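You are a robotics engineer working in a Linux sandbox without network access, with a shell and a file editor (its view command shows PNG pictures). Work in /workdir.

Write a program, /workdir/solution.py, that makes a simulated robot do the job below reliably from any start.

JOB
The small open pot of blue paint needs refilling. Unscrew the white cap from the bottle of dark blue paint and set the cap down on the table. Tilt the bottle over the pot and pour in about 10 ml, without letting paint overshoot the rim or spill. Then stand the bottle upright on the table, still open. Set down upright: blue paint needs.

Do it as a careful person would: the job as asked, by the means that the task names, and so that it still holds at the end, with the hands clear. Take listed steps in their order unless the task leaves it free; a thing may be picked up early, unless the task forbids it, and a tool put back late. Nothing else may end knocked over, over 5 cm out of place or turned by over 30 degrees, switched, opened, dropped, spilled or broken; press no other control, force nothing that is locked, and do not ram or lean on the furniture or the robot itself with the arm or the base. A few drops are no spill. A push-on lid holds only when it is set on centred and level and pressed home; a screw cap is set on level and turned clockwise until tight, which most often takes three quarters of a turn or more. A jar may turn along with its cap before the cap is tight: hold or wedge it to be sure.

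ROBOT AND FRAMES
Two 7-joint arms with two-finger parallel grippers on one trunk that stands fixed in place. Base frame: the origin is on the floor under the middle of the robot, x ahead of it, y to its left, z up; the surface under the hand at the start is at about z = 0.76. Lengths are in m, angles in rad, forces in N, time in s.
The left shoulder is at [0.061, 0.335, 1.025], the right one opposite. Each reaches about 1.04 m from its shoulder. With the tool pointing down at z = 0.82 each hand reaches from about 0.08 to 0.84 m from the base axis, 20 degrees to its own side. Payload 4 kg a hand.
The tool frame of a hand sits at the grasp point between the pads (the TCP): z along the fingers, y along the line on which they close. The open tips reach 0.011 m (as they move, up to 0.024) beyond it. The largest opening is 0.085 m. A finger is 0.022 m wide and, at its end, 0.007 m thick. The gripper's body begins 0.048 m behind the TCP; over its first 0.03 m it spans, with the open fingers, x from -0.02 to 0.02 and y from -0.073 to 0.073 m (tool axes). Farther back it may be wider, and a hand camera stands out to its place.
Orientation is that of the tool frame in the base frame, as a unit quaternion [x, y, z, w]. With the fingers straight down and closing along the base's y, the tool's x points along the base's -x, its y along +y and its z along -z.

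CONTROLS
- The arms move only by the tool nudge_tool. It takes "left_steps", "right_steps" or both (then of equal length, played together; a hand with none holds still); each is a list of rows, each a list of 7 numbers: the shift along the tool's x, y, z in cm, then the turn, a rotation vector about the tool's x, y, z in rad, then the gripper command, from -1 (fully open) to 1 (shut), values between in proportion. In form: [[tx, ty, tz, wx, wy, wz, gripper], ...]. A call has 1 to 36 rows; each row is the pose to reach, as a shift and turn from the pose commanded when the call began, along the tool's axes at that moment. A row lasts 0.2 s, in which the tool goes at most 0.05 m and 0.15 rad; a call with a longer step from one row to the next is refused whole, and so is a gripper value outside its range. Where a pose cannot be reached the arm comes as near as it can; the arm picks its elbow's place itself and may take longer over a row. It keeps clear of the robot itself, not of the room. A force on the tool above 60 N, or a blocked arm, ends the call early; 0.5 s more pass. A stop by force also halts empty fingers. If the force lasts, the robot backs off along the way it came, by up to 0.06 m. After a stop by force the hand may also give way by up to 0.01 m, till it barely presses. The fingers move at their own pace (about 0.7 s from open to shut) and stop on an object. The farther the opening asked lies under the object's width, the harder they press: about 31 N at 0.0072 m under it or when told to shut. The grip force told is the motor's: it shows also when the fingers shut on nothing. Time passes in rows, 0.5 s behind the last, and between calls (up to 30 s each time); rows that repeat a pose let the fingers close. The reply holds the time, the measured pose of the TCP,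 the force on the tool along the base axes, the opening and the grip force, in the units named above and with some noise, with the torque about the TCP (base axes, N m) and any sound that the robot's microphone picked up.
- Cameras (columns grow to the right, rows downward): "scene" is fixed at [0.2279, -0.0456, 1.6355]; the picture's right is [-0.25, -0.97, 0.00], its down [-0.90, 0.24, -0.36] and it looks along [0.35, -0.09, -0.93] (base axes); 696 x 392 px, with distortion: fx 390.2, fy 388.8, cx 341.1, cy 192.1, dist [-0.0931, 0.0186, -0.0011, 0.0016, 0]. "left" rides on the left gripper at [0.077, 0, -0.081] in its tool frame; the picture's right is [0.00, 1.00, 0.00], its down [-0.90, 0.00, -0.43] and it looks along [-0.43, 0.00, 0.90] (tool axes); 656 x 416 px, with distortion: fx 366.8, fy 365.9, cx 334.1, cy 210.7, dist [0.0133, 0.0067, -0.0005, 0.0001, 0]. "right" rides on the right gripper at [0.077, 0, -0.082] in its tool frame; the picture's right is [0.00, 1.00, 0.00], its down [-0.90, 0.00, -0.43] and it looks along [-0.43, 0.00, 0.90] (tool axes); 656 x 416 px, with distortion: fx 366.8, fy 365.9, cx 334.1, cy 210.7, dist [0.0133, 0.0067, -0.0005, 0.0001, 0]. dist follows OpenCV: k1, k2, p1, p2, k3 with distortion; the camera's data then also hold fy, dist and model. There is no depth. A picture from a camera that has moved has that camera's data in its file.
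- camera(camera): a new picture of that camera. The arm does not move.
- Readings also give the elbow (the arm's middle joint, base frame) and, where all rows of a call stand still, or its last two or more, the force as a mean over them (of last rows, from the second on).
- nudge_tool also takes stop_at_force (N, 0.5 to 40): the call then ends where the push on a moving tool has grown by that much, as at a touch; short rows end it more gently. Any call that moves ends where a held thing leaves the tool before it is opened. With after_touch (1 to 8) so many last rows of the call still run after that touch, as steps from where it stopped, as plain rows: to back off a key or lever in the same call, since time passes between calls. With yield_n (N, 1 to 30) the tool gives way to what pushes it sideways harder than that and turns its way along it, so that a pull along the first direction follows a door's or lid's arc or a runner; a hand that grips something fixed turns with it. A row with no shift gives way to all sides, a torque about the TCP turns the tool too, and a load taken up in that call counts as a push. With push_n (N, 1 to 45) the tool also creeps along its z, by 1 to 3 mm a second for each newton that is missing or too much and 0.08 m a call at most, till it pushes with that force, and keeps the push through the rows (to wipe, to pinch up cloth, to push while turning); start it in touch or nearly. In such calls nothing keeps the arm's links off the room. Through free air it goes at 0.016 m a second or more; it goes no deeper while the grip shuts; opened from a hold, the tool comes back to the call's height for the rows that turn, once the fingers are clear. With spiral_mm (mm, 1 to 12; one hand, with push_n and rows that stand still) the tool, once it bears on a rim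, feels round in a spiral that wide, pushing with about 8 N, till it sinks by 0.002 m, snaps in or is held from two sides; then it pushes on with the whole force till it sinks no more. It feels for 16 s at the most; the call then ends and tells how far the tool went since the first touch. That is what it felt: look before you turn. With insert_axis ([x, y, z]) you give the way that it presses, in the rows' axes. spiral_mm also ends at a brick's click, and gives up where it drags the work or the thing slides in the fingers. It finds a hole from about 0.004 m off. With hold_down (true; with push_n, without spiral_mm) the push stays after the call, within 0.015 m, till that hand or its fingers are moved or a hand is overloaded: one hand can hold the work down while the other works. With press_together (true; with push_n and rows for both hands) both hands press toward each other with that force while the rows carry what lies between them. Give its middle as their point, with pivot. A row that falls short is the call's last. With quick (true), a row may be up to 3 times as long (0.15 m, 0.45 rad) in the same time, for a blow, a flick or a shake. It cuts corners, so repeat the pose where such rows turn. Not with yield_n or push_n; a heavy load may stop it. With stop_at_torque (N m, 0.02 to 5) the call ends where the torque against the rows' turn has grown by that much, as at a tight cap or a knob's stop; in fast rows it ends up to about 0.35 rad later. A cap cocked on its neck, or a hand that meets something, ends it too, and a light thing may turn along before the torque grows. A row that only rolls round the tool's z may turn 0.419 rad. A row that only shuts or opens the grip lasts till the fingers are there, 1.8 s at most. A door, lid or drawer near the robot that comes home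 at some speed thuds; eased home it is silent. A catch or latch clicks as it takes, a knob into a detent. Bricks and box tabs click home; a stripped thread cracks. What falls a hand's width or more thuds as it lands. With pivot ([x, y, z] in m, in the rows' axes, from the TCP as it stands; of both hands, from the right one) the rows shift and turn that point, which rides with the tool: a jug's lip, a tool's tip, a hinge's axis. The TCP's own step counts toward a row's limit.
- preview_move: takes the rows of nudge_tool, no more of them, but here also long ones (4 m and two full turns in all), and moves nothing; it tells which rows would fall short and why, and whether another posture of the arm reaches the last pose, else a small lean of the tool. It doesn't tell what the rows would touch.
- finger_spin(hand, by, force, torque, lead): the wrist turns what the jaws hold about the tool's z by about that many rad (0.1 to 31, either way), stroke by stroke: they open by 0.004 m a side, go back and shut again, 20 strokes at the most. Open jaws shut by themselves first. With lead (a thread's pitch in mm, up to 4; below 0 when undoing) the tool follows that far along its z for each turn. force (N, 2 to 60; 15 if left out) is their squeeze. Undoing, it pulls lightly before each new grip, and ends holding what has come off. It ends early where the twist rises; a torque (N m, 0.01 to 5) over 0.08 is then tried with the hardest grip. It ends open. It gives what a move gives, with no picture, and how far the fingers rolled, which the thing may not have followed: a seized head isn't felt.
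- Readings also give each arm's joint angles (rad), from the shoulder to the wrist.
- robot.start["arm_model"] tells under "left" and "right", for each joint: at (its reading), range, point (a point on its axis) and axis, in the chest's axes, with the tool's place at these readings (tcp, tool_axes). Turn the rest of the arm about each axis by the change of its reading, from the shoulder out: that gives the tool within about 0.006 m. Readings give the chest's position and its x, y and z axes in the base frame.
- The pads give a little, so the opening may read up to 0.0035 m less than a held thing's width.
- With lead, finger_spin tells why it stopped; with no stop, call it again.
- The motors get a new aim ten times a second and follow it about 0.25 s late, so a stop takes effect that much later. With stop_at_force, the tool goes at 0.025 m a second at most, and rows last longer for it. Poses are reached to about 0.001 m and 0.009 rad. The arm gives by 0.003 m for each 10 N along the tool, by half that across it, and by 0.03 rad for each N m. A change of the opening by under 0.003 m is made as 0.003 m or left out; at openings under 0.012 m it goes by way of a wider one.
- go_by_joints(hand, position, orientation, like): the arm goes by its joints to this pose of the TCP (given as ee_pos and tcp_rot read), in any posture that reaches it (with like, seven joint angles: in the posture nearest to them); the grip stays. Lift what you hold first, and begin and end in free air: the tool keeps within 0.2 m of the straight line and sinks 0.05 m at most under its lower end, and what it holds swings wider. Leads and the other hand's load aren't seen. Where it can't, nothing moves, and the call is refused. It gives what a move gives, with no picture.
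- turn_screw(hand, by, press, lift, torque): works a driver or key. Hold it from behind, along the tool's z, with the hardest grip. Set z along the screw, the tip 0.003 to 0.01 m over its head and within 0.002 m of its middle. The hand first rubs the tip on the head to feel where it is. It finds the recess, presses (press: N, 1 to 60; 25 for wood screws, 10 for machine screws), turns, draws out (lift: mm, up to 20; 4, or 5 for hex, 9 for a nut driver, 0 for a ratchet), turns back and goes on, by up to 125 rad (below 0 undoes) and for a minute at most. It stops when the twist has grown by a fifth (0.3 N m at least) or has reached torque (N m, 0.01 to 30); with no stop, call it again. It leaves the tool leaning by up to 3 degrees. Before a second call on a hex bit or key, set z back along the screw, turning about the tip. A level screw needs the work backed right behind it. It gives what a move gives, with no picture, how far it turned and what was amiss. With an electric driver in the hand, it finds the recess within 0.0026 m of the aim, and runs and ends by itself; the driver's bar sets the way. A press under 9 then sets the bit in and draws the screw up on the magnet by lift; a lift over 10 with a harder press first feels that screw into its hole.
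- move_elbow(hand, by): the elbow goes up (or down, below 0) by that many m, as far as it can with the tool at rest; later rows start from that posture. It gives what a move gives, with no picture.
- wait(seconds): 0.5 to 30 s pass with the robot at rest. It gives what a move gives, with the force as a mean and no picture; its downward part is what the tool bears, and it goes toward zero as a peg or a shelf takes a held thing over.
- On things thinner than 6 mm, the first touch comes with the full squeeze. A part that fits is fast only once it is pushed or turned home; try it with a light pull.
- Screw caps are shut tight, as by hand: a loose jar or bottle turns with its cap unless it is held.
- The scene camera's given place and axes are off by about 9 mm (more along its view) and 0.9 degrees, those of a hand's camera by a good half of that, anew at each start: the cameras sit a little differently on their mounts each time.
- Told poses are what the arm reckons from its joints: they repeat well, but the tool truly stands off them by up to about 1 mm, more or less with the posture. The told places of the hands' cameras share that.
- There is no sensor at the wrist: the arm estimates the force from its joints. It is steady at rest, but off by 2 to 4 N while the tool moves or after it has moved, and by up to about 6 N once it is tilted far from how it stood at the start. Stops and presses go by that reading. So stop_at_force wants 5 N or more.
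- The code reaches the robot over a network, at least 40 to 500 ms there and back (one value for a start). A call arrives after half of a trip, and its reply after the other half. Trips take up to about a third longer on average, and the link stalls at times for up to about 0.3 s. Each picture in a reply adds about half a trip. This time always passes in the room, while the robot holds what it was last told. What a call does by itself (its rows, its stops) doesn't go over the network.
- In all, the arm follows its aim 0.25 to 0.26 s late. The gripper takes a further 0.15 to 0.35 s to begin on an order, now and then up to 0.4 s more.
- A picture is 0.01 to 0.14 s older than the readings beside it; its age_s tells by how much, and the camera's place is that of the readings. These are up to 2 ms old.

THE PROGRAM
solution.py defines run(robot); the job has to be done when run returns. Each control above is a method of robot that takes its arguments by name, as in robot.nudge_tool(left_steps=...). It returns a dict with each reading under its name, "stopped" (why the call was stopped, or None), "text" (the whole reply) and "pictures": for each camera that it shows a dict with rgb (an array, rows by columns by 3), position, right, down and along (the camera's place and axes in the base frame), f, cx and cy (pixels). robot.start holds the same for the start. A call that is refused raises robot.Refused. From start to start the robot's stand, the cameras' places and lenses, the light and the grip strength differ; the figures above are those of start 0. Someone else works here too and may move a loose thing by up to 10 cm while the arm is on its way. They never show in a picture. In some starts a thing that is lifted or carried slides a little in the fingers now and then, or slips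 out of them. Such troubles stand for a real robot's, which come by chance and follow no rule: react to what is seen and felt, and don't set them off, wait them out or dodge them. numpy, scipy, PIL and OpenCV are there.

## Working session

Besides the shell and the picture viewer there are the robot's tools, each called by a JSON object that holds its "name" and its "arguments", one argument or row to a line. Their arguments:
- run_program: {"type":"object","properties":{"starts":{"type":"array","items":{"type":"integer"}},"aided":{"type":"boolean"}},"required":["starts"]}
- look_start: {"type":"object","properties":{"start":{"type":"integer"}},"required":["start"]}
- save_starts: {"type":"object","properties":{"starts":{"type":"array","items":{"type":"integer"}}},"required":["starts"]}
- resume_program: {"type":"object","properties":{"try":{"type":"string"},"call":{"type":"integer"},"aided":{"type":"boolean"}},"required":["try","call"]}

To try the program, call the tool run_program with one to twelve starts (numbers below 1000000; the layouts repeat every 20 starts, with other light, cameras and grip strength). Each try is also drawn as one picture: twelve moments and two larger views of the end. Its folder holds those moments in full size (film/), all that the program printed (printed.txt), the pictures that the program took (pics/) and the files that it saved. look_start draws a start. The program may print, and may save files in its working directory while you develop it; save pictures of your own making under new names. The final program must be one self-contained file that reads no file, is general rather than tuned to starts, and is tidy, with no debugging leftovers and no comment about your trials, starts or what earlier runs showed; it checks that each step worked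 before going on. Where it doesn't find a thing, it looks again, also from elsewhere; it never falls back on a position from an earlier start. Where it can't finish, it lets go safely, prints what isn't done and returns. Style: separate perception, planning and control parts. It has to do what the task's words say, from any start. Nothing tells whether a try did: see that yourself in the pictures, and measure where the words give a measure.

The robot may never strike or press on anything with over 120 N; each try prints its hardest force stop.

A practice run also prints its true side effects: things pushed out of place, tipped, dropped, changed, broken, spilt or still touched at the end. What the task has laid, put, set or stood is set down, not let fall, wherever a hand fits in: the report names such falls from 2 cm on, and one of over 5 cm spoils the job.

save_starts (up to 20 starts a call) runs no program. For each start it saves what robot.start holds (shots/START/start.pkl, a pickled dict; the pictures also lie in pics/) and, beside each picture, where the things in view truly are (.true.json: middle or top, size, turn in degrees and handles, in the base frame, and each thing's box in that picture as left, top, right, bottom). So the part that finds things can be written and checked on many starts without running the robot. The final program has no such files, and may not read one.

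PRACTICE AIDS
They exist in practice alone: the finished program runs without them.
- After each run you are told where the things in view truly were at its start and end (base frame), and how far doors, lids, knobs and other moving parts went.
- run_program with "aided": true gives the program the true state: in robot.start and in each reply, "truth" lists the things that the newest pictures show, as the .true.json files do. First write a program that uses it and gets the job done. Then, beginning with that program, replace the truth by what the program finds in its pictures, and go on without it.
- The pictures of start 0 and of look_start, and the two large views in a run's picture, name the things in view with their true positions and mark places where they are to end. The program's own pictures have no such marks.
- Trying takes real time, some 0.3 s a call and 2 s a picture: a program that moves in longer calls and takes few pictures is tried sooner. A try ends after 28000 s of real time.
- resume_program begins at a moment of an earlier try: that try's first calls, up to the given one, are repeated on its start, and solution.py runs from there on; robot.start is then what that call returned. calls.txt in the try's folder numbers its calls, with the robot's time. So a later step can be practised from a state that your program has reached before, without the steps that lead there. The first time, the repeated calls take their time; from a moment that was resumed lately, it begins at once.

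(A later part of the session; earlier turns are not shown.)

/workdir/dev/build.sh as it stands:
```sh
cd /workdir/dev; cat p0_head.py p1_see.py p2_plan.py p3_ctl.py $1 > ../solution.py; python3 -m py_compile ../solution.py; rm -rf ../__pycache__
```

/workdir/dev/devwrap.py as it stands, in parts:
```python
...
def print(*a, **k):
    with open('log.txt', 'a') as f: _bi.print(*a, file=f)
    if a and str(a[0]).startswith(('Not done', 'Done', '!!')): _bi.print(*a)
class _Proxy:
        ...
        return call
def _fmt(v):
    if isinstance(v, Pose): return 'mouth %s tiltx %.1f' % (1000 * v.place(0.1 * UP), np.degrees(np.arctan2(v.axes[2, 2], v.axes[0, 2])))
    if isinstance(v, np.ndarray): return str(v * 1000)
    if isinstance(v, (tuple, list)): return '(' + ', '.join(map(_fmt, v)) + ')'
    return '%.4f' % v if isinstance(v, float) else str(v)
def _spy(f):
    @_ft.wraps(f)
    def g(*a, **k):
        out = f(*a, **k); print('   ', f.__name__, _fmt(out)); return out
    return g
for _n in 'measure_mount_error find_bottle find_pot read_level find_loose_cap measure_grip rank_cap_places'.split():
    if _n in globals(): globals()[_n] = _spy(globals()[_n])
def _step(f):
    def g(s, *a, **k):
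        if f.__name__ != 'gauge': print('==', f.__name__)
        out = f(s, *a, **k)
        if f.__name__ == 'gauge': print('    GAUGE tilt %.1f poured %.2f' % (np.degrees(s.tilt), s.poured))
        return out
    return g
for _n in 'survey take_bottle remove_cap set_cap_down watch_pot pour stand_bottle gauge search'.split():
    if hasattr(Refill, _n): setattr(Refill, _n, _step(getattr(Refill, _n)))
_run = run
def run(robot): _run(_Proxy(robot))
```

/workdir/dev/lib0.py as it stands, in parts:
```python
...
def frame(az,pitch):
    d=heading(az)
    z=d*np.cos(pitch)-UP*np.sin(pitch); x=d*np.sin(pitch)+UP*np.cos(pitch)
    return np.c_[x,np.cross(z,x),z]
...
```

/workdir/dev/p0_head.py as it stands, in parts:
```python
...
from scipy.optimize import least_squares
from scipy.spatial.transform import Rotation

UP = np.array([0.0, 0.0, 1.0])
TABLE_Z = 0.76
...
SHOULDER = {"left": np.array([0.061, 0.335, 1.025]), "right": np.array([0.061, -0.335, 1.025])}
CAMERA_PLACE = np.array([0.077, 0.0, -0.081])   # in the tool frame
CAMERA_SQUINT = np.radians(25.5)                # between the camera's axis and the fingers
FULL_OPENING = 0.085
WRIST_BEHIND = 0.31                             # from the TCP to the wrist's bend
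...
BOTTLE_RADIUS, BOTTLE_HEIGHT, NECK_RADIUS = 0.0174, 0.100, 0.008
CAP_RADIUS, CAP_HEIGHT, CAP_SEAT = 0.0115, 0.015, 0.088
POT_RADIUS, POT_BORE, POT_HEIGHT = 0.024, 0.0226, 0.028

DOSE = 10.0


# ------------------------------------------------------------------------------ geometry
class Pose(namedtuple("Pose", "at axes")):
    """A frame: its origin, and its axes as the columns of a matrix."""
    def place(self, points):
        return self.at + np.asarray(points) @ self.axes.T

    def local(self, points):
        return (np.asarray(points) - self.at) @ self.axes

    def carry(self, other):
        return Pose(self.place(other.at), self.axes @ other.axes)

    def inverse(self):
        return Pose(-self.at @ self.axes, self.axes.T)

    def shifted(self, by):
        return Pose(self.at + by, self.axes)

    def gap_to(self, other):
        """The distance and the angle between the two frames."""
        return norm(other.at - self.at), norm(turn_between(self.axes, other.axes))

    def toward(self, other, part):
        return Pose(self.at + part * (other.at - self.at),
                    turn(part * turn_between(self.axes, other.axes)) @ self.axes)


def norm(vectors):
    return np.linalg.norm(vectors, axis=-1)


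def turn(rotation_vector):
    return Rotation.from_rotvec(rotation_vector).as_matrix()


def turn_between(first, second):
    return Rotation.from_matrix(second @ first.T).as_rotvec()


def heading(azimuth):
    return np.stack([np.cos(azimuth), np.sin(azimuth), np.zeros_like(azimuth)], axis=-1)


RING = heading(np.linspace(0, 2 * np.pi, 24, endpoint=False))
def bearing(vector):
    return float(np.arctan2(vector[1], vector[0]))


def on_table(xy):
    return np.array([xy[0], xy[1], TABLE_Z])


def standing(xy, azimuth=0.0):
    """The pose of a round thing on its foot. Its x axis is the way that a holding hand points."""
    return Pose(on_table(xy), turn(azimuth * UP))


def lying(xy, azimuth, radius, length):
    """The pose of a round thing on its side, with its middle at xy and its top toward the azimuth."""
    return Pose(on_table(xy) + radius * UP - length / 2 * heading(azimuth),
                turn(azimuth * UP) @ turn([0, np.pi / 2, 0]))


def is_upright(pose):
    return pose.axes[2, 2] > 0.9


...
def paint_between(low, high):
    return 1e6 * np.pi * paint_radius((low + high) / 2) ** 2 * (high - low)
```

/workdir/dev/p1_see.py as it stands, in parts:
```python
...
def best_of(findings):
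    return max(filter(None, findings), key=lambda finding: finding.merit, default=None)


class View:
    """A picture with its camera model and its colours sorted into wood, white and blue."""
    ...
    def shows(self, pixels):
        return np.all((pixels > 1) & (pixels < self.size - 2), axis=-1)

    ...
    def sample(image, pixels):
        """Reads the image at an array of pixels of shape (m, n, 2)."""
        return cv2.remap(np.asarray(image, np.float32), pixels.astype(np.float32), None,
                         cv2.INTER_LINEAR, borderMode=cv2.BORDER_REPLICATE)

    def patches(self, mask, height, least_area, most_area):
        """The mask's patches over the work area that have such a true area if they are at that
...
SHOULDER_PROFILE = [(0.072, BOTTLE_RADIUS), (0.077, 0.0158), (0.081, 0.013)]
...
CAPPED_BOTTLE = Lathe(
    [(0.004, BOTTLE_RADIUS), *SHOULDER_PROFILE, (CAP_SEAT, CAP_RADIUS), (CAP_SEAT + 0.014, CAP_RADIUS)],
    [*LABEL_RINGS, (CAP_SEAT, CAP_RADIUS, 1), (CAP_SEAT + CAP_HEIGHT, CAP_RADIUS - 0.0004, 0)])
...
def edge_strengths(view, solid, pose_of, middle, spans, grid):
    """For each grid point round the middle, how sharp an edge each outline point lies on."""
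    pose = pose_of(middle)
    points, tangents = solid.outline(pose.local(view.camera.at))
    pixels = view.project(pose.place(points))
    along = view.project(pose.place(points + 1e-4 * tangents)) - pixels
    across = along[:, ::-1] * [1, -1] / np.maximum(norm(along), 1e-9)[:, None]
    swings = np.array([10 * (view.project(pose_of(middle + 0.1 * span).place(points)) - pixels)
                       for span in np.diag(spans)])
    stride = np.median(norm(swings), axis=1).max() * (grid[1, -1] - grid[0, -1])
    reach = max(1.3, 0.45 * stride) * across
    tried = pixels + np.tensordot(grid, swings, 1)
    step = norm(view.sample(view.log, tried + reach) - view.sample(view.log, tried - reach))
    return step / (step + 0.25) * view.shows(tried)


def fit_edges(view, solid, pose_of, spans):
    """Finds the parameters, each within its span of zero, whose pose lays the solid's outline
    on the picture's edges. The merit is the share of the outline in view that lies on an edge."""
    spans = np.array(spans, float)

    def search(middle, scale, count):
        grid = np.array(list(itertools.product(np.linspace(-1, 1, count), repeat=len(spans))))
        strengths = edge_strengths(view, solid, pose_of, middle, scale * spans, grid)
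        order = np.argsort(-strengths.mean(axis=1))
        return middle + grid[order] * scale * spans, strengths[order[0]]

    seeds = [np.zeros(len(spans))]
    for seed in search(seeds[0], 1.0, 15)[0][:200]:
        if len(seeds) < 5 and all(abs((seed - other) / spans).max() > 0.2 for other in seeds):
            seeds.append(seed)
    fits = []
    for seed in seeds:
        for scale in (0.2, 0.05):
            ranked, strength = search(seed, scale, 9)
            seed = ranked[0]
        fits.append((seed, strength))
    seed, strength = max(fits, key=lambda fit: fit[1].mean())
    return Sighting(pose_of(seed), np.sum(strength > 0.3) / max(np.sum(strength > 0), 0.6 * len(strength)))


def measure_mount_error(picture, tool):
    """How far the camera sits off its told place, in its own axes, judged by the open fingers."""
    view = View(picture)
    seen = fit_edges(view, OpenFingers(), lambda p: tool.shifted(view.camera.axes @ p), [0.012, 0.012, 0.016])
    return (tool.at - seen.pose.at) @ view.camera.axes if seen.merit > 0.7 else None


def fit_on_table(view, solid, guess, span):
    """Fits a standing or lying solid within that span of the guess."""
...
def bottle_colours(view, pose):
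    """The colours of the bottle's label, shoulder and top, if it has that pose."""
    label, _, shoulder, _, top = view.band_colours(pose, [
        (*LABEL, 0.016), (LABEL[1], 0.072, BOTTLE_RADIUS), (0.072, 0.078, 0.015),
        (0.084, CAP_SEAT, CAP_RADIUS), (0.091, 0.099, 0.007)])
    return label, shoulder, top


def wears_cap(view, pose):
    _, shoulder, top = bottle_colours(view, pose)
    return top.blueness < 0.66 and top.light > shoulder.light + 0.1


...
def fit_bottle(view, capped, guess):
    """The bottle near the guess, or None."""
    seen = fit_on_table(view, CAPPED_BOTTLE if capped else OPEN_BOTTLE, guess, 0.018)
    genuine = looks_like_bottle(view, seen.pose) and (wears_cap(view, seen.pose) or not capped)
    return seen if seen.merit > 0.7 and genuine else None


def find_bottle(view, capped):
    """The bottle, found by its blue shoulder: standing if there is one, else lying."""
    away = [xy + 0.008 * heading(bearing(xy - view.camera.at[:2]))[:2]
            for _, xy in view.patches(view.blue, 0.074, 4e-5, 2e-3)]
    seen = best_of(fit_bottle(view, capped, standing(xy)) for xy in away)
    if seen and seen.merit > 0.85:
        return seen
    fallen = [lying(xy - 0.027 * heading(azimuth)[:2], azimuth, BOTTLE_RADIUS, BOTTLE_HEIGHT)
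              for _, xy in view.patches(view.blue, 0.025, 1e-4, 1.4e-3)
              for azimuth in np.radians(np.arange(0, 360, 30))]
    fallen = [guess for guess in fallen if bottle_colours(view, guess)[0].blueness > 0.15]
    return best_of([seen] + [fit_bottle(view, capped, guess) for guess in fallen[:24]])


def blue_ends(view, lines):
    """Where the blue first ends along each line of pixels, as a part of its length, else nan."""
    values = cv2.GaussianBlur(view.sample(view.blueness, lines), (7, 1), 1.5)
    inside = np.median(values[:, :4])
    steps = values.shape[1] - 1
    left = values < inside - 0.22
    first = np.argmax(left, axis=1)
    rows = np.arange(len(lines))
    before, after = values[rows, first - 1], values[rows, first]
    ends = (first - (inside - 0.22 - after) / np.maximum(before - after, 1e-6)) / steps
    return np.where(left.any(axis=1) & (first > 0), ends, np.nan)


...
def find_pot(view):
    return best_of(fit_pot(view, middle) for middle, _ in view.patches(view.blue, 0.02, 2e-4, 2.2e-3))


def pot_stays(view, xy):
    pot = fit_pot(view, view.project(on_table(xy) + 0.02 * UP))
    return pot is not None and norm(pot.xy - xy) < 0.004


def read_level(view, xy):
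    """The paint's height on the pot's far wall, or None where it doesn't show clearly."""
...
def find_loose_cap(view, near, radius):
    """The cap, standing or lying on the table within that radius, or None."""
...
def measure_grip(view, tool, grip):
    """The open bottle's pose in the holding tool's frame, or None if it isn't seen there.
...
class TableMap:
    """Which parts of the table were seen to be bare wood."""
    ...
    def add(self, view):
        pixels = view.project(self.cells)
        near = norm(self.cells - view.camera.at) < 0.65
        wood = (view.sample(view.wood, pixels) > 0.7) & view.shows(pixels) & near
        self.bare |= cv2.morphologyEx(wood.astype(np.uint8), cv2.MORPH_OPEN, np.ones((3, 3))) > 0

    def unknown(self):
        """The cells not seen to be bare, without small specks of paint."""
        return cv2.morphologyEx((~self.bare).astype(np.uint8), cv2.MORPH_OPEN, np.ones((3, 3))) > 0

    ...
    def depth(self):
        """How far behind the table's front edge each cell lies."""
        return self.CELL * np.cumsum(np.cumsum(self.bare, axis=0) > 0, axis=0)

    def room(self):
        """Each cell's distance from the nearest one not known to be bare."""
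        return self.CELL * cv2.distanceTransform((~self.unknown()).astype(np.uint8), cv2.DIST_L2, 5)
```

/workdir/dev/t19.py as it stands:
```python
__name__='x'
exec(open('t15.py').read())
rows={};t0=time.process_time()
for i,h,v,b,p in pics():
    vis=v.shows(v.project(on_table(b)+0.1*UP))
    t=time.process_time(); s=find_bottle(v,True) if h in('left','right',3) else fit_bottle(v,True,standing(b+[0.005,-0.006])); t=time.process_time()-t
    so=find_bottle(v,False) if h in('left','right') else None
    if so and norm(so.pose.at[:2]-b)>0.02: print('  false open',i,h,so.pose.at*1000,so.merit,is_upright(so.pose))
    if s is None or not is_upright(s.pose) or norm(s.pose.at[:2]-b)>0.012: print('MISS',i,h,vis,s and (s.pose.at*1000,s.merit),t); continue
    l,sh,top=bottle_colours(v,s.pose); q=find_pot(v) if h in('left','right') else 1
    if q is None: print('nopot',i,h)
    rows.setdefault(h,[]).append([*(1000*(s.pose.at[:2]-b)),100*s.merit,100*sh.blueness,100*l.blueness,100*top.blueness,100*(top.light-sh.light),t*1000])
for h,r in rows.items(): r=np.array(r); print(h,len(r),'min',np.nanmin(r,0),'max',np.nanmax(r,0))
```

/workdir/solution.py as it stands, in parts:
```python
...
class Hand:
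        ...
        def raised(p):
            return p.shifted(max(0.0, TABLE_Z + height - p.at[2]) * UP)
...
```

```bash
cd /workdir/dev; python3 - <<'E'
s=open('p1_see.py').read()
a=s.index("def find_bottle"); b=s.index("def blue_ends")
s=s[:a]+'''def find_bottle(view, capped):
    """The bottle, found by its blue shoulder: standing if there is one, else lying."""
    upright = [standing(xy + 0.008 * heading(bearing(xy - view.camera.at[:2]))[:2])
               for _, xy in view.patches(view.blue, 0.074, 4e-5, 2e-3)]
    fallen = (lying(xy - 0.027 * heading(azimuth)[:2], azimuth, BOTTLE_RADIUS, BOTTLE_HEIGHT)
              for _, xy in view.patches(view.blue, 0.025, 1e-4, 1.4e-3)
              for azimuth in np.radians(np.arange(0, 360, 30)))
    labelled = (guess for guess in fallen if bottle_colours(view, guess)[0].blueness > 0.15)
    for guesses in (upright, itertools.islice(labelled, 24)):
        seen = best_of(fit_bottle(view, capped, guess) for guess in guesses)
        if seen and seen.merit > 0.83:
            return seen
    return None


'''+s[b:]
s=s.replace('''    step = norm(view.sample(view.log, tried + reach) - view.sample(view.log, tried - reach))
    return step / (step + 0.25) * view.shows(tried)''','''    change = view.sample(view.log, tried + reach) - view.sample(view.log, tried - reach)
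    step = np.sqrt(np.einsum("...i,...i", change, change))
    return step / (step + 0.25) * view.shows(tried)''')
s=s.replace('''        return np.all((pixels > 1) & (pixels < self.size - 2), axis=-1)''','''        inside = (pixels > 1) & (pixels < self.size - 2)
        return inside[..., 0] & inside[..., 1]''')
s=s.replace('''        for scale in (0.2, 0.05):
            ranked, strength = search(seed, scale, 9)''','''        for scale in (0.18, 0.05):
            ranked, strength = search(seed, scale, 7)''')
open('p1_see.py','w').write(s)
E
python3 t19.py
cat > p2_plan.py <<'E'
# ------------------------------------------------------------------------------ planning

HOLD_HEIGHT = 0.045             # of the holding hand's TCP over the bottle's foot
HOLD_PITCH = np.radians(10)     # lifts the wrist off the table
CAP_HOLD = 0.0265               # of the TCP over the cap's foot; the cap stands out below the tips
CARRY_GAP = 0.03                # under the carried bottle and the hand that holds it
LIP_GAP = 0.02                  # between the pot's rim and the bottle's lip
DRY_TILT, STEEPEST_TILT = np.radians(50), np.radians(125)

BOTTLE_HULL = np.concatenate([radius * RING + height * UP for height, radius in (
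    (0, BOTTLE_RADIUS), (0.04, BOTTLE_RADIUS), *SHOULDER_PROFILE, (BOTTLE_HEIGHT, NECK_RADIUS))])
HAND_HULL = np.concatenate([
    np.array([[0.011, 0.026, 0.022], [0.014, 0.036, -0.005], [0.018, 0.06, -0.06]]) * [x, y, 1]
    for x in (1, -1) for y in (1, -1)] + [0.04 * RING - 0.09 * UP, 0.047 * RING - 0.2 * UP])


def hand_axes(azimuth, pitch):
    """Fingers along the azimuth and pitched down, closing level, with the camera on top."""
    z = np.cos(pitch) * heading(azimuth) - np.sin(pitch) * UP
    x = np.sin(pitch) * heading(azimuth) + np.cos(pitch) * UP
    return np.column_stack([x, np.cross(z, x), z])


def from_above(xy, height, azimuth=np.pi):
    return Pose(on_table(xy) + height * UP, hand_axes(azimuth, np.pi / 2))


def lookouts(side):
    """Poses from which a hand's camera covers the table in front of the robot."""
    sign = 1 if side == "left" else -1
    return [from_above((x, sign * y), height)
            for x, y, height in ((0.46, 0.16, 0.33), (0.60, 0.20, 0.28), (0.36, 0.26, 0.28))]


def approach(bottle):
    """The left hand's poses on its way round the bottle, the grasp last."""
    stages = (((0.13, 0.15), (0.12, 0.03), (0.05, 0.01), (0, 0)) if is_upright(bottle)
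              else ((0.15, 0), (0.08, 0), (0.04, 0), (0.009, 0)))
    return [bottle.carry(Pose(np.array([-back, 0, HOLD_HEIGHT + up]), hand_axes(0.0, HOLD_PITCH)))
            for back, up in stages]


def distance_to_segment(points, first, last):
    along = last - first
    part = np.clip((points - first) @ along / max(along @ along, 1e-9), 0, 1)
    return norm(points - first - part[..., None] * along)


def distance_to_holder(points, bottle):
    """How far the points are from the standing bottle and the hand that holds it."""
    return distance_to_segment(points, bottle.at[:2], bottle.place([-0.3, 0, 0])[:2])


def rank_stands(table, xy, pot):
    """The bottle standing at xy, turned for each way that the left hand may come, the freest first."""
    clutter = table.cells[table.clutter()][:, :2]

    def cost(azimuth):
        way = heading(azimuth)[:2]
        hand = xy - 0.04 * way, xy - 0.26 * way
        crowding = np.clip(0.09 - distance_to_segment(clutter, *hand), 0, None).sum()
        near_pot = max(0.0, 0.105 - distance_to_segment(pot, *hand))
        stretch = norm(xy - WRIST_BEHIND * way - SHOULDER["left"][:2])
        awkward = max(0.0, 0.36 - stretch, stretch - 0.66)
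        return crowding + 300 * near_pot + 40 * awkward + 1.5 * abs(azimuth + np.pi / 2)

    return [standing(xy, azimuth) for azimuth in sorted(np.radians(np.arange(-130, -25, 10)), key=cost)]


def away_from_pot(xy, pot):
    """That place, or the nearest one that leaves room between the bottle and the pot."""
    return pot + max(0.06, norm(xy - pot)) * heading(bearing(xy - pot))[:2]


def fingers_clear_pot(tool, opening, pot):
    tips = tool.place([[0, side * (opening / 2 + 0.005), 0.015] for side in (1, -1)])
    return all(tip[2] > TABLE_Z + POT_HEIGHT or norm(tip[:2] - pot) > POT_RADIUS + 0.012 for tip in tips)


def rank_cap_places(table, bottle, pot):
    """Bare places for the cap, out of the way of the bottle, its hand and the pot."""
    cells = table.cells[..., :2]
    pouring_side = pot - 0.11 * heading(pour_azimuth(pot))[:2]
    margins = [table.room() - 0.035, table.depth() - 0.075, norm(cells - pot) - 0.085,
               distance_to_holder(cells, bottle) - 0.13,
               distance_to_segment(cells, bottle.at[:2], pouring_side) - 0.09,
               distance_to_segment(cells, pot, pouring_side) - 0.07,
               0.68 - norm(cells - SHOULDER["right"][:2]), cells[..., 0] - 0.3]
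    cost = norm(cells - bottle.at[:2]) + 20 * sum(np.clip(-margin, 0, None) for margin in margins)
    places = []
    for _ in range(4):
        places.append(cells[np.unravel_index(np.argmin(cost), cost.shape)])
        cost[norm(cells - places[-1]) < 0.04] = np.inf
    return places


def rank_cap_grasps(cap, bottle, pot):
    """Ways to take the loose cap from above that keep clear of the bottle, its hand and the pot."""
    xy = cap.place(CAP_HEIGHT / 2 * UP)[:2]
    azimuths = (np.pi + np.radians([0, 30, -30, 60, -60, 90, -90]) if is_upright(cap)
                else bearing(cap.axes[:, 2]) + np.array([0, np.pi]))
    grasps = [from_above(xy, CAP_HOLD, azimuth) for azimuth in azimuths]
    broad = np.array([[0, 0.06, 0], [0, -0.06, 0], [0, 0, 0], [0.08, 0, 0]])
    return [grasp for grasp in grasps if fingers_clear_pot(grasp, 0.045, pot)
            and distance_to_holder(grasp.place(broad)[:, :2], bottle).min() > 0.065]


def rank_gauge_poses(pot, bottle):
    """The right hand's poses for looking over the pot's near rim at the paint's far edge."""
    dip, above_axis = np.radians(50), np.radians(9)
    poses = []
    for azimuth in np.radians([90, 70, 110, 50, 130]):
        eye = on_table(pot) + 0.018 * UP - 0.185 * hand_axes(azimuth, dip)[:, 2]
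        axes = hand_axes(azimuth, dip + above_axis - CAMERA_SQUINT)
        poses.append(Pose(eye - axes @ CAMERA_PLACE, axes))
    return sorted(poses, key=lambda pose: max(0.0, 0.11 - distance_to_holder(pose.at[:2], bottle)))


def clear_tool_pose(bottle, grip, pot):
    """The tool's pose for that pose of the bottle, raised clear of the table and the pot."""
    tool = bottle.carry(grip.inverse())
    points = np.concatenate([bottle.place(BOTTLE_HULL), tool.place(HAND_HULL)])
    floor = np.interp(norm(points[:, :2] - pot) - POT_RADIUS, [0.008, 0.03], [POT_HEIGHT + 0.009, CARRY_GAP])
    return tool.shifted(max(0.0, np.max(TABLE_Z + floor - points[:, 2])) * UP)


def carry_path(first, last, grip, pot):
    """Tool poses that take the bottle from one pose to another."""
    return [clear_tool_pose(first.toward(last, part), grip, pot) for part in np.linspace(0, 1, 13)]


def resting_tool_pose(bottle, grip):
    """The tool's pose with the bottle on the table, leaning a little if the hand would touch."""
    for lean in np.radians(np.arange(0, 14, 2)):
        leaning = bottle.carry(Pose(BOTTLE_RADIUS * np.sin(lean) * UP, turn([0, lean, 0])))
        tool = leaning.carry(grip.inverse())
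        if tool.place(HAND_HULL)[:, 2].min() > TABLE_Z + 0.006:
            break
    return tool


def pour_azimuth(pot):
    """Pouring across the left arm's reach keeps its wrist well inside its range."""
    return bearing(pot - SHOULDER["left"][:2]) - np.pi / 2


class Pouring(namedtuple("Pouring", "pot azimuth lean")):
    """A way to pour: toward the azimuth, with the hand leaning that far from straight above."""

    def bottle_pose(self, tilt):
        axes = turn(tilt * np.cross(UP, heading(self.azimuth))) @ turn((self.azimuth + self.lean) * UP)
        lip = NECK_RADIUS * heading(-self.lean) + BOTTLE_HEIGHT * UP
        return Pose(on_table(self.pot) + (POT_HEIGHT + LIP_GAP) * UP - axes @ lip, axes)

    def path(self, first, last, grip):
        """Tool poses that tilt the bottle about its lip, the first tilt left out."""
        count = max(1, int(np.ceil(abs(last - first) / np.radians(7))))
        return [clear_tool_pose(self.bottle_pose(tilt), grip, self.pot)
                for tilt in np.linspace(first, last, count + 1)[1:]]


def rank_pourings(pot):
    return [Pouring(pot, pour_azimuth(pot) + np.radians(swing), np.radians(lean))
            for swing, lean in ((0, 18), (15, 10), (0, 32), (-15, 18), (25, 0), (15, 32), (0, 45))]


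class Doser:
    """Decides from the amounts seen in the pot when to tilt further and when to stop."""
    SLOW_FLOW = 0.6         # ml/s; a slower stream tends to break off
    LAG = 0.3               # s, till the bottle begins to tilt back
    STILL_TO_COME = 1.3     # the last drops, and the rise at the wall as the paint comes to rest

    def __init__(self, amount, period):
        """Begins with that amount in the pot, and with that time between pictures."""
        self.first, self.period = amount, period
        self.times, self.amounts = [], []
        self.amount, self.flow = amount, 0.0
        self.running, self.looks = False, 0

    def note(self, clock, amount):
        """Takes a reading; the clock is that of the last move, as pictures tell no time."""
        self.looks += 1
        self.times.append(clock + self.looks * self.period)
        self.amounts.append(amount)
        self.running |= abs(amount - self.first) > 0.55
        recent = max(2, np.sum(np.array(self.times) > self.times[-1] - 1.5))
        ages, amounts = np.array(self.times[-recent:]) - self.times[-1], np.array(self.amounts[-recent:])
        if len(ages) > 1:
            self.flow = max(0.0, theilslopes(amounts, ages)[0])
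        self.amount = np.median((amounts - self.flow * ages)[-5:])

    def enough(self):
        ending = self.amount + self.STILL_TO_COME + self.flow * (self.LAG + 1.5 * self.period)
        return ending > DOSE - (0.4 if self.flow < self.SLOW_FLOW else 0)

    def further_tilt(self, tilt):
        """By how much to tilt on now. Near the level, each degree lets out the most paint."""
        if self.running and (self.flow > self.SLOW_FLOW or self.looks * self.period < 1.4):
            return 0.0
        self.looks = 0
        return np.radians(1.5 if self.running else 2 if tilt > np.radians(77) else 4)


def steps_through(start, poses, stride, swing):
    """Poses one row apart along the straight ways from the start through the given poses."""
    steps = []
    for pose in poses:
        distance, angle = start.gap_to(pose)
        count = max(1, int(np.ceil(max(distance / stride, angle / swing))))
        steps += [start.toward(pose, (k + 1) / count) for k in range(count)]
        start = pose
    return steps


E
sed -i 's/^from scipy.spatial.transform import Rotation/&\nfrom scipy.stats import theilslopes/; /^SHUT_TIP_REACH/d' p0_head.py
cat > p3_ctl.py <<'E'
# ------------------------------------------------------------------------------- control

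class Trouble(Exception):
    """A step that can't be brought off."""


class Slipped(Trouble):
    """A thing is no longer in the fingers as it was gripped."""


class Hand:
    """One arm with its gripper and camera, moved by poses in the base frame."""
    MOST_ROWS = 36

    def __init__(self, robot, side, readings):
        self.robot, self.side, self.readings = robot, side, readings
        self.aim = self.pose
        self.opening = FULL_OPENING
        self.held_radius = None
        self.mount_errors = []

    @property
    def pose(self):
        return Pose(np.array(self.readings[self.side + "_ee_pos"], float),
                    Rotation.from_quat(self.readings[self.side + "_tcp_rot"]).as_matrix())

    @property
    def width(self):
        return self.readings[self.side + "_width"]

    @property
    def pinching(self):
        """Whether the fingers are shut on anything at all."""
        return self.opening == 0 and self.width > 0.004

    def calibrate(self, picture):
        """Places the camera by the open fingers in its picture."""
        if len(self.mount_errors) < 3 and self.width > FULL_OPENING - 0.001:
            error = measure_mount_error(picture, self.pose)
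            if error is not None:
                self.mount_errors.append(error)

    def view(self, picture):
        return View(picture, np.median(self.mount_errors, axis=0)) if self.mount_errors else View(picture)

    def look(self, calibrating=True):
        picture = self.robot.camera(camera=self.side)["pictures"][self.side]
        if calibrating:
            self.calibrate(picture)
        return self.view(picture)

    def rows(self, poses):
        command = 1 - 2 * self.opening / FULL_OPENING
        return {self.side + "_steps": [
            [*(100 * self.aim.local(pose.at)).tolist(),
             *(turn_between(self.aim.axes, pose.axes) @ self.aim.axes).tolist(), command]
            for pose in poses]}

    def can_reach(self, poses):
        try:
            reply = self.robot.preview_move(**self.rows(poses[-self.MOST_ROWS:]))
        except self.robot.Refused:
            return False
        return self.side + " hand would fall short" not in reply

    def wait(self, seconds):
        self.readings.update(self.robot.wait(seconds=seconds))
        self.check_hold()
        return self.readings["clock"]

    def check_hold(self):
        if self.held_radius and not self.is_shut_on(self.held_radius):
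            self.held_radius = None
            raise Slipped(f"the {self.side} hand keeps losing what it holds")

    def is_shut_on(self, radius):
        return -0.005 < self.width - 2 * radius < 0.004

    def off_aim(self, distance, angle):
        return np.any(np.greater(self.pose.gap_to(self.aim), (distance, angle)))

    def move(self, *poses, stride=0.035, swing=0.14, **options):
        """Goes through the poses. Tells whether it came to the last one without a stop."""
        if self.off_aim(0.0025, 0.025):
            self.aim = self.pose
        steps = steps_through(self.aim, poses, stride, swing)
        for first in range(0, len(steps), self.MOST_ROWS):
            part = steps[first:first + self.MOST_ROWS]
            reply = self.robot.nudge_tool(**self.rows(part), **options)
            self.readings.update(reply)
            self.aim = self.pose if reply["stopped"] else part[-1]
            if reply["stopped"] and self.held_radius:
                self.wait(0.5)
            self.check_hold()
            if reply["stopped"] or self.off_aim(0.005, 0.05):
                return False
        return True

    def go(self, *poses, **options):
        """Goes through the poses; after a stop it tries the rest of the way once, gently."""
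        if self.move(*poses, **options):
            return
        nearest = np.argmin([np.dot(self.pose.gap_to(pose), (1, 0.1)) for pose in poses])
        if not self.move(*poses[nearest:], **options, stop_at_force=15):
            raise Trouble(f"the {self.side} hand can't get where it has to go")

    def travel(self, pose, height):
        """Goes to the pose by a way that keeps at least that height over the table."""
        self.go(raised(self.aim, height), raised(pose, height), pose)

    def set_opening(self, opening):
        self.opening, self.held_radius = opening, None
        self.move(self.aim)

    def grip(self, radius):
        """Shuts the fingers. Tells whether they hold a thing of that radius."""
        self.set_opening(0)
        self.held_radius = radius if self.is_shut_on(radius) else None
        return bool(self.held_radius)

    def feel_down(self, expected):
        """Sinks till it touches, at about that height of the TCP. An early touch must repeat."""
        for _ in range(4):
            before = self.aim.at[2]
            if self.move(self.aim.shifted(min(0, expected - 0.012 - before) * UP), stride=0.0015, stop_at_force=6):
                break
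            if self.aim.at[2] < expected + 0.003 or self.aim.at[2] > before - 0.0025:
                return
        raise Trouble(f"the {self.side} hand doesn't feel the table")

    def unscrew(self):
        """Turns the held cap counterclockwise. Tells whether it came off."""
        reply = self.robot.finger_spin(hand=self.side, by=-4 * np.pi, force=30, torque=1.5, lead=-3)
        self.readings.update(reply)
        self.aim = self.pose
        came_off = "come off" in reply["text"]
        if not came_off:
            self.opening, self.held_radius = self.width, None
        return came_off


class Refill:
    """The job, step by step."""

    def __init__(self, robot):
        self.robot = robot
        self.readings = dict(robot.start)
        self.left, self.right = (Hand(robot, side, self.readings) for side in ("left", "right"))
        self.table = TableMap()
        self.pot = self.home = None     # the places of the pot and of the standing bottle
        self.bottle = self.grip = None  # the bottle's pose on the table and in the left hand
        self.pouring, self.tilt = None, 0.0
        self.capped, self.cap_down, self.poured, self.stands = True, False, 0.0, True

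    # Finding things.

    def look(self, hand):
        view = hand.look()
        self.table.add(view)
        return view

    def search(self, find, hands, what):
        """Looks from where the hands are, and then from lookout after lookout."""
        for poses in [[None] * len(hands), *zip(*(lookouts(hand.side) for hand in hands))]:
            for hand, pose in zip(hands, poses):
                if pose is not None:
                    hand.travel(pose, 0.2)
                found = find(self.look(hand))
                if found is not None:
                    return found
        raise Trouble(f"the {what} is nowhere to be seen")

    def locate_bottle(self):
        hands = [self.left] if self.right.held_radius else [self.left, self.right]
        self.bottle = self.search(lambda view: find_bottle(view, self.capped), hands, "bottle").pose
        self.stands = is_upright(self.bottle)

    def survey(self):
        hands, views = [self.left, self.right], []
        for hand in hands:
            picture = self.robot.start["pictures"][hand.side]
            hand.calibrate(picture)
            views.append(hand.view(picture))
            self.table.add(views[-1])
        self.pot = (best_of(map(find_pot, views)) or self.search(find_pot, hands, "pot")).xy
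        self.locate_bottle()
        self.home = self.bottle.at[:2]

    # Handling the bottle.

    def held_bottle(self):
        return self.left.pose.carry(self.grip)

    def check_grip(self):
        """Follows any slide of the open bottle in the fingers. Tells whether it was seen there."""
        for _ in range(0 if self.capped else 2):
            grip = measure_grip(self.left.look(), self.left.pose, self.grip)
            if grip is not None:
                self.grip = grip
                return True
        return False

    def choose_approach(self):
        options = rank_stands(self.table, self.bottle.at[:2], self.pot) if self.stands else [self.bottle]
        opening = FULL_OPENING if self.stands else 0.055
        for option in options:
            poses = approach(option)
            if fingers_clear_pot(poses[-1], opening, self.pot) and self.left.can_reach(poses):
                self.bottle, self.left.opening = option, opening
                return
        raise Trouble("the bottle is out of reach")

    def close_in(self):
        """Brings the open left hand round the bottle, looking again at each stage.
        Tells whether the bottle stayed where it was expected."""
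        for stage, leeway in enumerate((0.02, 0.015, 0.012, 0.007)):
            pose = approach(self.bottle)[stage]
            if stage == 0:
                self.left.travel(pose, 0.17)
            elif not self.left.move(pose, stride=0.02):
                return False
            seen = fit_bottle(self.look(self.left), self.capped, self.bottle)
            if seen is None or norm(seen.pose.at - self.bottle.at) > leeway:
                return False
            self.bottle = seen.pose
        return True

    def take_bottle(self):
        """Ends with the bottle standing on the table in the left hand's grip."""
        left = self.left
        for _ in range(6):
            self.choose_approach()
            if self.close_in() and left.grip(BOTTLE_RADIUS):
                seen = left.pose.inverse().carry(self.bottle)
                self.grip = Pose(seen.at * [1, 0, 1], hand_axes(0.0, HOLD_PITCH).T)
                if self.stands:
                    self.bottle = self.held_bottle()
                    self.home = self.bottle.at[:2]
                else:
                    self.lower_bottle()
                return
            self.release_bottle()
            self.locate_bottle()
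        raise Trouble("the bottle couldn't be gripped")

    def lower_bottle(self):
        """Rights the held bottle and stands it at its place, without letting go."""
        left = self.left
        if self.pouring and self.tilt > DRY_TILT:
            self.tilt_to(DRY_TILT)
        self.pouring = None
        for stand in rank_stands(self.table, away_from_pot(self.home, self.pot), self.pot):
            path = carry_path(self.held_bottle(), stand, self.grip, self.pot)
            if left.can_reach(path + [resting_tool_pose(stand, self.grip)]):
                break
        else:
            raise Trouble("the bottle can't be brought to the table")
        left.go(*path, stride=0.015)
        seen = self.check_grip()
        rest = resting_tool_pose(stand, self.grip)
        if seen:
            left.go(rest.shifted(0.008 * UP), stride=0.005)
        left.feel_down(rest.at[2] if seen else rest.at[2] - 0.01)
        self.bottle, self.stands = stand, True

    def release_bottle(self):
        """Opens the left hand, and takes it straight back and then up."""
        left = self.left
        if left.pinching:
            left.set_opening(FULL_OPENING if left.aim.axes[2, 2] > -0.7 else 0.055)
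        back = left.aim.shifted(-0.07 * left.aim.axes[:, 2])
        left.go(back, raised(back, 0.19), stride=0.02)
        left.set_opening(FULL_OPENING)
        self.pouring = None

    def abandon_bottle(self):
        """Puts down whatever is left of the grip on the bottle."""
        left = self.left
        left.held_radius = None
        if left.pinching:
            bottle = self.held_bottle() if self.grip else self.bottle
            if not is_upright(bottle) or norm(bottle.at[:2] - self.pot) < 0.06:
                self.grip = self.grip.carry(Pose(-0.02 * UP, np.eye(3)))
                self.attempt(self.lower_bottle)
            self.attempt(lambda: left.feel_down(TABLE_Z + 0.03))
        self.release_bottle()

    # The cap.

    def twist_cap_off(self):
        right = self.right
        foot = self.held_bottle().at
        height = foot[2] - TABLE_Z + CAP_SEAT + CAP_HOLD
        right.opening = 0.048
        right.travel(from_above(foot[:2], height + 0.04), height + 0.04)
        self.look(right)
        if (right.move(from_above(foot[:2], height), stride=0.01, stop_at_force=10)
                and right.grip(CAP_RADIUS) and right.unscrew()):
            right.go(right.aim.shifted(0.022 * UP), stride=0.005)

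    def remove_cap(self):
        right = self.right
        for _ in range(4):
            self.attempt(self.twist_cap_off, Slipped)
            if not right.held_radius:
                right.set_opening(0.048)
                right.go(raised(right.aim, 0.16), stride=0.01)
            self.capped = wears_cap(self.left.look(), self.held_bottle())
            if not self.capped:
                return
        raise Trouble("the cap doesn't come off")

    def pick_up_cap(self):
        right = self.right
        near = right.aim.at[:2]
        right.opening = 0.045
        right.go(raised(right.aim, 0.16))
        cap = self.search(lambda view: find_loose_cap(view, near, 0.25), [right], "cap").pose
        for height in (0.15, 0.07, None):
            grasp = next((grasp for grasp in rank_cap_grasps(cap, self.bottle, self.pot)
                          if right.can_reach([grasp])), None)
            if grasp is None:
                raise Trouble("the cap slipped to where it can't be picked up")
            if height:
                right.travel(raised(grasp, height), min(0.15, right.aim.at[2] - TABLE_Z))
                seen = find_loose_cap(right.look(), grasp.at[:2], 0.03)
                if seen is None:
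                    return False
                cap = seen.pose
        return right.move(raised(grasp, 0.06), grasp, stride=0.01, stop_at_force=10) and right.grip(CAP_RADIUS)

    def place_cap(self):
        right = self.right
        poses = [from_above(xy, CAP_HOLD) for xy in rank_cap_places(self.table, self.bottle, self.pot)]
        rest = next((pose for pose in poses if right.can_reach([pose])), poses[0])
        right.travel(rest.shifted(0.04 * UP), 0.07)
        right.go(rest.shifted(0.012 * UP), stride=0.01)
        right.feel_down(rest.at[2])
        right.set_opening(0.045)
        right.go(right.aim.shifted(0.06 * UP), stride=0.015)
        self.cap_down = find_loose_cap(right.look(), rest.at[:2], 0.05) is not None

    def set_cap_down(self):
        for _ in range(4):
            if self.right.held_radius or self.pick_up_cap():
                self.attempt(self.place_cap, Slipped)
            if self.cap_down:
                return
        raise Trouble("the cap couldn't be set down")

    # Pouring.

    def watch_pot(self):
        """Sets the right hand's camera on the pot, wherever that is now."""
        right = self.right
        right.opening = FULL_OPENING
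        for _ in range(5):
            poses = rank_gauge_poses(self.pot, self.bottle)
            right.travel(next((pose for pose in poses if right.can_reach([pose])), poses[0]), 0.14)
            right.look()
            view = right.look()
            pot = find_pot(view) or self.search(find_pot, [right], "pot")
            stayed = norm(pot.xy - self.pot) < 0.015
            self.pot = pot.xy
            if stayed and pot_stays(view, pot.xy) and read_level(view, pot.xy):
                return
        raise Trouble("the paint's level in the pot can't be read")

    def bring_bottle_over_pot(self):
        for pouring in rank_pourings(self.pot):
            path = carry_path(self.held_bottle(), pouring.bottle_pose(DRY_TILT), self.grip, self.pot)
            if self.left.can_reach(path + pouring.path(DRY_TILT, STEEPEST_TILT, self.grip)):
                self.stands = False
                self.left.go(*path, stride=0.015)
                self.pouring, self.tilt = pouring, DRY_TILT
                return
        raise Trouble("the pot is out of reach")

    def tilt_to(self, tilt):
        self.left.go(*self.pouring.path(self.tilt, tilt, self.grip))
        self.tilt = tilt

    def level(self):
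        """The paint's level, or None if the pot isn't clearly in its place."""
        view = self.right.look(calibrating=False)
        return read_level(view, self.pot) if pot_stays(view, self.pot) else None

    def settled_level(self):
        """The mean level of some pictures, or None, and the time that one picture takes."""
        first, second = self.left.wait(0.5), self.left.wait(0.5)
        levels = [self.level() for _ in range(3)]
        period = max(0.05, (self.left.wait(0.5) - 2 * second + first) / 3)
        return (None if None in levels else np.mean(levels)), period

    def dose(self):
        """Tilts the bottle bit by bit, and back again as soon as enough will have run out,
        the pot has moved or the bottle isn't seen in the fingers."""
        before = self.poured
        empty, period = self.settled_level()
        if empty is None:
            return
        doser = Doser(before, period)
        while (level := self.level()) is not None:
            doser.note(self.readings["clock"], before + paint_between(empty, level))
            self.poured = doser.amount + doser.STILL_TO_COME if doser.running else before
            if doser.enough():
                break
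            further = doser.further_tilt(self.tilt)
            if further:
                if self.tilt >= STEEPEST_TILT or not self.check_grip():
                    break
                self.tilt_to(self.tilt + further)
        self.tilt_to(max(DRY_TILT, self.tilt - np.radians(25)))
        self.left.wait(3)
        full, _ = self.settled_level()
        if full is not None:
            self.poured = before + paint_between(empty, full)

    def pour(self):
        for _ in range(4):
            if self.poured > DOSE - DOSE_LEEWAY:
                return
            self.watch_pot()
            self.bring_bottle_over_pot()
            self.dose()
            self.lower_bottle()
        if self.poured < DOSE - DOSE_LEEWAY:
            raise Trouble("too little paint came out")

    def leave_bottle(self):
        self.release_bottle()
        self.locate_bottle()
        if not self.stands:
            raise Slipped("the bottle keeps falling over")

    # The whole job.

    def attempt(self, step, troubles=Trouble):
        """Runs the step. Gives what went wrong in it, if anything."""
        try:
            step()
        except troubles as trouble:
            return trouble
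        return None

    def with_bottle(self, step):
        """Runs a step that needs the bottle in the hand, taking it up again if it slips."""
        for retries in range(3, -1, -1):
            try:
                if not self.left.held_radius:
                    self.take_bottle()
                return step()
            except Slipped:
                if not retries:
                    raise
                self.abandon_bottle()
                self.park_right()
                self.locate_bottle()

    def park_right(self):
        self.right.travel(lookouts("right")[0], 0.2)

    def let_go(self):
        """Leaves both hands empty and clear, after putting down what they hold."""
        if self.left.held_radius and not self.stands:
            yield self.lower_bottle
        if self.right.held_radius:
            yield self.place_cap
        yield lambda: self.right.set_opening(0.045 if self.right.pinching else self.right.opening)
        if self.left.pinching or self.left.aim.at[2] < TABLE_Z + 0.15:
            yield self.abandon_bottle
        yield lambda: self.right.go(raised(self.right.aim, 0.18))

    def work(self):
        self.survey()
        self.with_bottle(self.remove_cap)
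        trouble = self.attempt(self.set_cap_down)
        if trouble and self.right.held_radius:
            raise trouble
        self.with_bottle(self.pour)
        self.with_bottle(self.leave_bottle)

    def left_undone(self):
        return [text for text, done in (
            ("the cap isn't off", not self.capped),
            ("the cap isn't set down on the table", self.cap_down),
            (f"{self.poured:.1f} ml are poured, not {DOSE:.0f}", abs(self.poured - DOSE) < 2),
            ("the bottle doesn't stand upright", self.stands)) if not done]


def run(robot):
    job = Refill(robot)
    troubles = (Trouble, robot.Refused)
    trouble = job.attempt(job.work, troubles)
    for step in job.let_go():
        job.attempt(step, troubles)
    undone = job.left_undone()
    if trouble or undone:
        print("Not done:", "; ".join(undone + ([str(trouble)] if trouble else [])))
    else:
        print(f"Done: {job.poured:.1f} ml poured.")
E
python3 - <<'E'
s=open('p0_head.py').read()
s=s.replace("DOSE = 10.0\n","DOSE = 10.0\nDOSE_LEEWAY = 1.7       # a second pour can't add less than about twice this\n")
s=s.replace('''def is_upright(pose):''','''def raised(pose, height):
    """The pose, lifted if it is less than that height over the table."""
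    return pose.shifted(max(0.0, TABLE_Z + height - pose.at[2]) * UP)


def is_upright(pose):''')
open('p0_head.py','w').write(s)
s=open('devwrap.py').read()
a=s.index("def _fmt"); 
s=s[:a]+'''def _fmt(v):
    if isinstance(v, Pose): return '%s z%s' % (1000 * v.at, (100 * v.axes[:, 2]).round())
    if isinstance(v, np.ndarray): return str(v * 1000)
    if isinstance(v, (tuple, list)): return '(' + ', '.join(map(_fmt, v)) + ')'
    return '%.4f' % v if isinstance(v, float) else str(v)
def _spy(f):
    @_ft.wraps(f)
    def g(*a, **k):
        out = f(*a, **k); print('   ', f.__name__, _fmt(out)); return out
    return g
for _n in 'measure_mount_error find_bottle fit_bottle wears_cap find_pot find_loose_cap measure_grip rank_cap_places'.split():
    if _n in globals(): globals()[_n] = _spy(globals()[_n])
def _step(f):
    def g(s, *a, **k):
        print('==', f.__name__)
        try: out = f(s, *a, **k)
        except Exception as e:
            print('   raised', f.__name__, repr(e)); raise
        if f.__name__ == 'dose': print('!! dose %.2f' % s.poured)
        return out
    return g
for _n in 'survey take_bottle remove_cap set_cap_down pick_up_cap place_cap watch_pot dose lower_bottle release_bottle abandon_bottle leave_bottle search'.split():
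    if hasattr(Refill, _n): setattr(Refill, _n, _step(getattr(Refill, _n)))
_note = Doser.note
def note(s, c, a):
    _note(s, c, a); print('    GAUGE tilt %.1f poured %.2f est %.2f flow %.2f T %.2f' % (np.degrees(_job.tilt), a, s.amount, s.flow, s.period))
Doser.note = note
_init = Refill.__init__
def init(s, r):
    global _job; _job = s; _init(s, r)
Refill.__init__ = init
_run = run
def run(robot): _run(_Proxy(robot))
'''
open('devwrap.py','w').write(s)
E
sh build.sh devwrap.py; python3 -m pyflakes ../solution.py 2>/dev/null | head; python3 --version
```

```text
MISS 2 right False None 0.44490260999999975
MISS 6 right False None 0.6964809200000026
nopot 14 left
MISS 17 right False None 0.44359903999999517
MISS 18 right False None 0.9046941299999958
left 20 min [ -4.4  -2.4  94.7  76.1  30.   51.4  54.2 399. ] max [  1.2   4.2 100.   87.5  43.7  57.2  84.  871. ]
right 16 min [ -6.6  -8.9  96.1  81.9  41.   53.2  59.3 542.2] max [  2.    1.1 100.   87.5  45.   56.8  71.7 663.7]
3 18 min [ -3.6   0.7  97.3  71.   25.3  42.1  39.  568.6] max [  3.2   4.9  99.2  77.7  28.3  54.5  90.3 706.9]
5 18 min [ -2.4   0.2  97.3  67.9  21.6  34.   21.4 191.2] max [  2.7   4.   99.6  74.6  25.9  38.2  29.4 257.2]
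7 18 min [ -1.6  -0.9  91.9  71.5  21.3  39.3  22.1 194.6] max [  2.1   2.9  97.7  77.5  25.4  46.   26.7 256.8]
9 18 min [ -1.9  -1.6  78.4  73.3  23.2  43.8  20.5 197.8] max [  1.6   2.5  90.3  82.   25.7  54.   89.7 255.1]
Python 3.13.15
```

```bash
cd /workdir/dev; python3 - <<'E'
s=open('p1_see.py').read()
s=s.replace('''    def unknown(self):''','''    def renew(self, view, xy):
        """Takes the table round that place from this view alone. Tells whether it is bare."""
        away = norm(self.cells[..., :2] - xy)
        self.bare &= away > 0.055
        self.add(view)
        return not self.unknown()[away < 0.03].any()

    def unknown(self):''')
open('p1_see.py','w').write(s)
s=open('p2_plan.py').read()
s=s.replace('''def from_above(''','''PLANNED_GRIP = Pose(HOLD_HEIGHT * UP, hand_axes(0.0, HOLD_PITCH)).inverse()


def from_above(''')
s=s.replace('''    return [bottle.carry(Pose(np.array([-back, 0, HOLD_HEIGHT + up]), hand_axes(0.0, HOLD_PITCH)))
            for back, up in stages]''','''    return [bottle.carry(PLANNED_GRIP.inverse().shifted([-back, 0, up])) for back, up in stages]''')
open('p2_plan.py','w').write(s)
s=open('p3_ctl.py').read()
def rep(a,b):
    global s
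    assert a in s, a
    s=s.replace(a,b)
rep('''        self.bottle = self.grip = None  # the bottle's pose on the table and in the left hand
''','''        self.bottle = None              # its pose when it last was on the table
        self.grip = PLANNED_GRIP        # its pose in the left tool's frame
''')
rep("Pose(seen.at * [1, 0, 1], hand_axes(0.0, HOLD_PITCH).T)","Pose(seen.at * [1, 0, 1], PLANNED_GRIP.axes)")
rep('''        left.go(back, raised(back, 0.19), stride=0.02)''','''        left.go(back, raised(back.shifted(-0.05 * back.axes[:, 2]), 0.19), stride=0.02)''')
rep('''        if left.pinching:
            bottle = self.held_bottle() if self.grip else self.bottle
            if not is_upright(bottle) or norm(bottle.at[:2] - self.pot) < 0.06:
                self.grip = self.grip.carry(Pose(-0.02 * UP, np.eye(3)))
                self.attempt(self.lower_bottle)
            self.attempt(lambda: left.feel_down(TABLE_Z + 0.03))
''','''        bottle = self.held_bottle()
        if left.pinching and not self.stands and (not is_upright(bottle) or norm(bottle.at[:2] - self.pot) < 0.06):
            self.grip = self.grip.carry(Pose(-0.02 * UP, np.eye(3)))    # it may hang lower
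            self.attempt(self.lower_bottle)
        if left.pinching and not self.stands:
            self.attempt(lambda: left.feel_down(TABLE_Z + 0.03))
''')
rep('''        foot = self.held_bottle().at
        height = foot[2] - TABLE_Z + CAP_SEAT + CAP_HOLD
        right.opening = 0.048
        right.travel(from_above(foot[:2], height + 0.04), height + 0.04)
        self.look(right)
        if (right.move(from_above(foot[:2], height), stride=0.01, stop_at_force=10)
                and right.grip(CAP_RADIUS) and right.unscrew()):
''','''        bottle = self.held_bottle()
        xy, height = bottle.at[:2], bottle.at[2] - TABLE_Z + CAP_SEAT + CAP_HOLD
        right.opening = 0.048
        right.travel(from_above(xy, height + 0.04), height + 0.04)
        seen = fit_on_table(self.look(right), CAPPED_BOTTLE, bottle, 0.008)
        if seen.merit > 0.6:
            # Across the holding fingers the bottle's place is felt; along them both cameras count.
            xy = bottle.place([bottle.local(seen.pose.at)[0] / 2, 0, 0])[:2]
        if (right.move(from_above(xy, height + 0.035), from_above(xy, height), stride=0.01, stop_at_force=10)
                and right.grip(CAP_RADIUS) and right.unscrew()):
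''')
rep('''        poses = [from_above(xy, CAP_HOLD) for xy in rank_cap_places(self.table, self.bottle, self.pot)]
        rest = next((pose for pose in poses if right.can_reach([pose])), poses[0])
        right.travel(rest.shifted(0.04 * UP), 0.07)
        right.go(rest.shifted(0.012 * UP), stride=0.01)
''','''        for _ in range(5):
            rest = right.first_in_reach([from_above(xy, CAP_HOLD)
                                         for xy in rank_cap_places(self.table, self.bottle, self.pot)])
            right.travel(raised(rest, 0.135), 0.135)
            if self.table.renew(right.look(), rest.at[:2]):
                break
        else:
            raise Trouble("no bare place is seen for the cap")
        right.go(rest.shifted(0.012 * UP), stride=0.02)
''')
rep('''            grasp = next((grasp for grasp in rank_cap_grasps(cap, self.bottle, self.pot)
                          if right.can_reach([grasp])), None)
            if grasp is None:
                raise Trouble("the cap slipped to where it can't be picked up")
''','''            grasp = right.first_in_reach(rank_cap_grasps(cap, self.bottle, self.pot))
''')
rep('''            poses = rank_gauge_poses(self.pot, self.bottle)
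            right.travel(next((pose for pose in poses if right.can_reach([pose])), poses[0]), 0.14)
''','''            right.travel(right.first_in_reach(rank_gauge_poses(self.pot, self.bottle)), 0.14)
''')
rep('''    def wait(self, seconds):''','''    def first_in_reach(self, poses):
        for pose in poses:
            if self.can_reach([pose]):
                return pose
        raise Trouble(f"the {self.side} hand has no free way to its work")

    def wait(self, seconds):''')
open('p3_ctl.py','w').write(s)
E
sh build.sh devwrap.py
cat > sum.sh <<'E'
for d in "$@"; do echo "$d: $(grep -c 'raised' $d/log.txt) raised; $(grep '^==' $d/log.txt | cut -c4-9 | tr '\n' ' ' | sed 's/survey search take_b remove set_ca place_ watch_ dose lower_ leave_ releas search/NORMAL/') $(awk '/GAUGE/{if(!on && ($5>0.55||$5<-0.55)) on=$3; t=$3; a=$7; f=$9; T=$11} END{print "onset",on,"cut",t,a,"flow",f,"T",T}' $d/log.txt) $(grep '^!!\|^Not\|^Done' $d/log.txt | tr '\n' ' ')"; done
E
```

```text
(no output)
```

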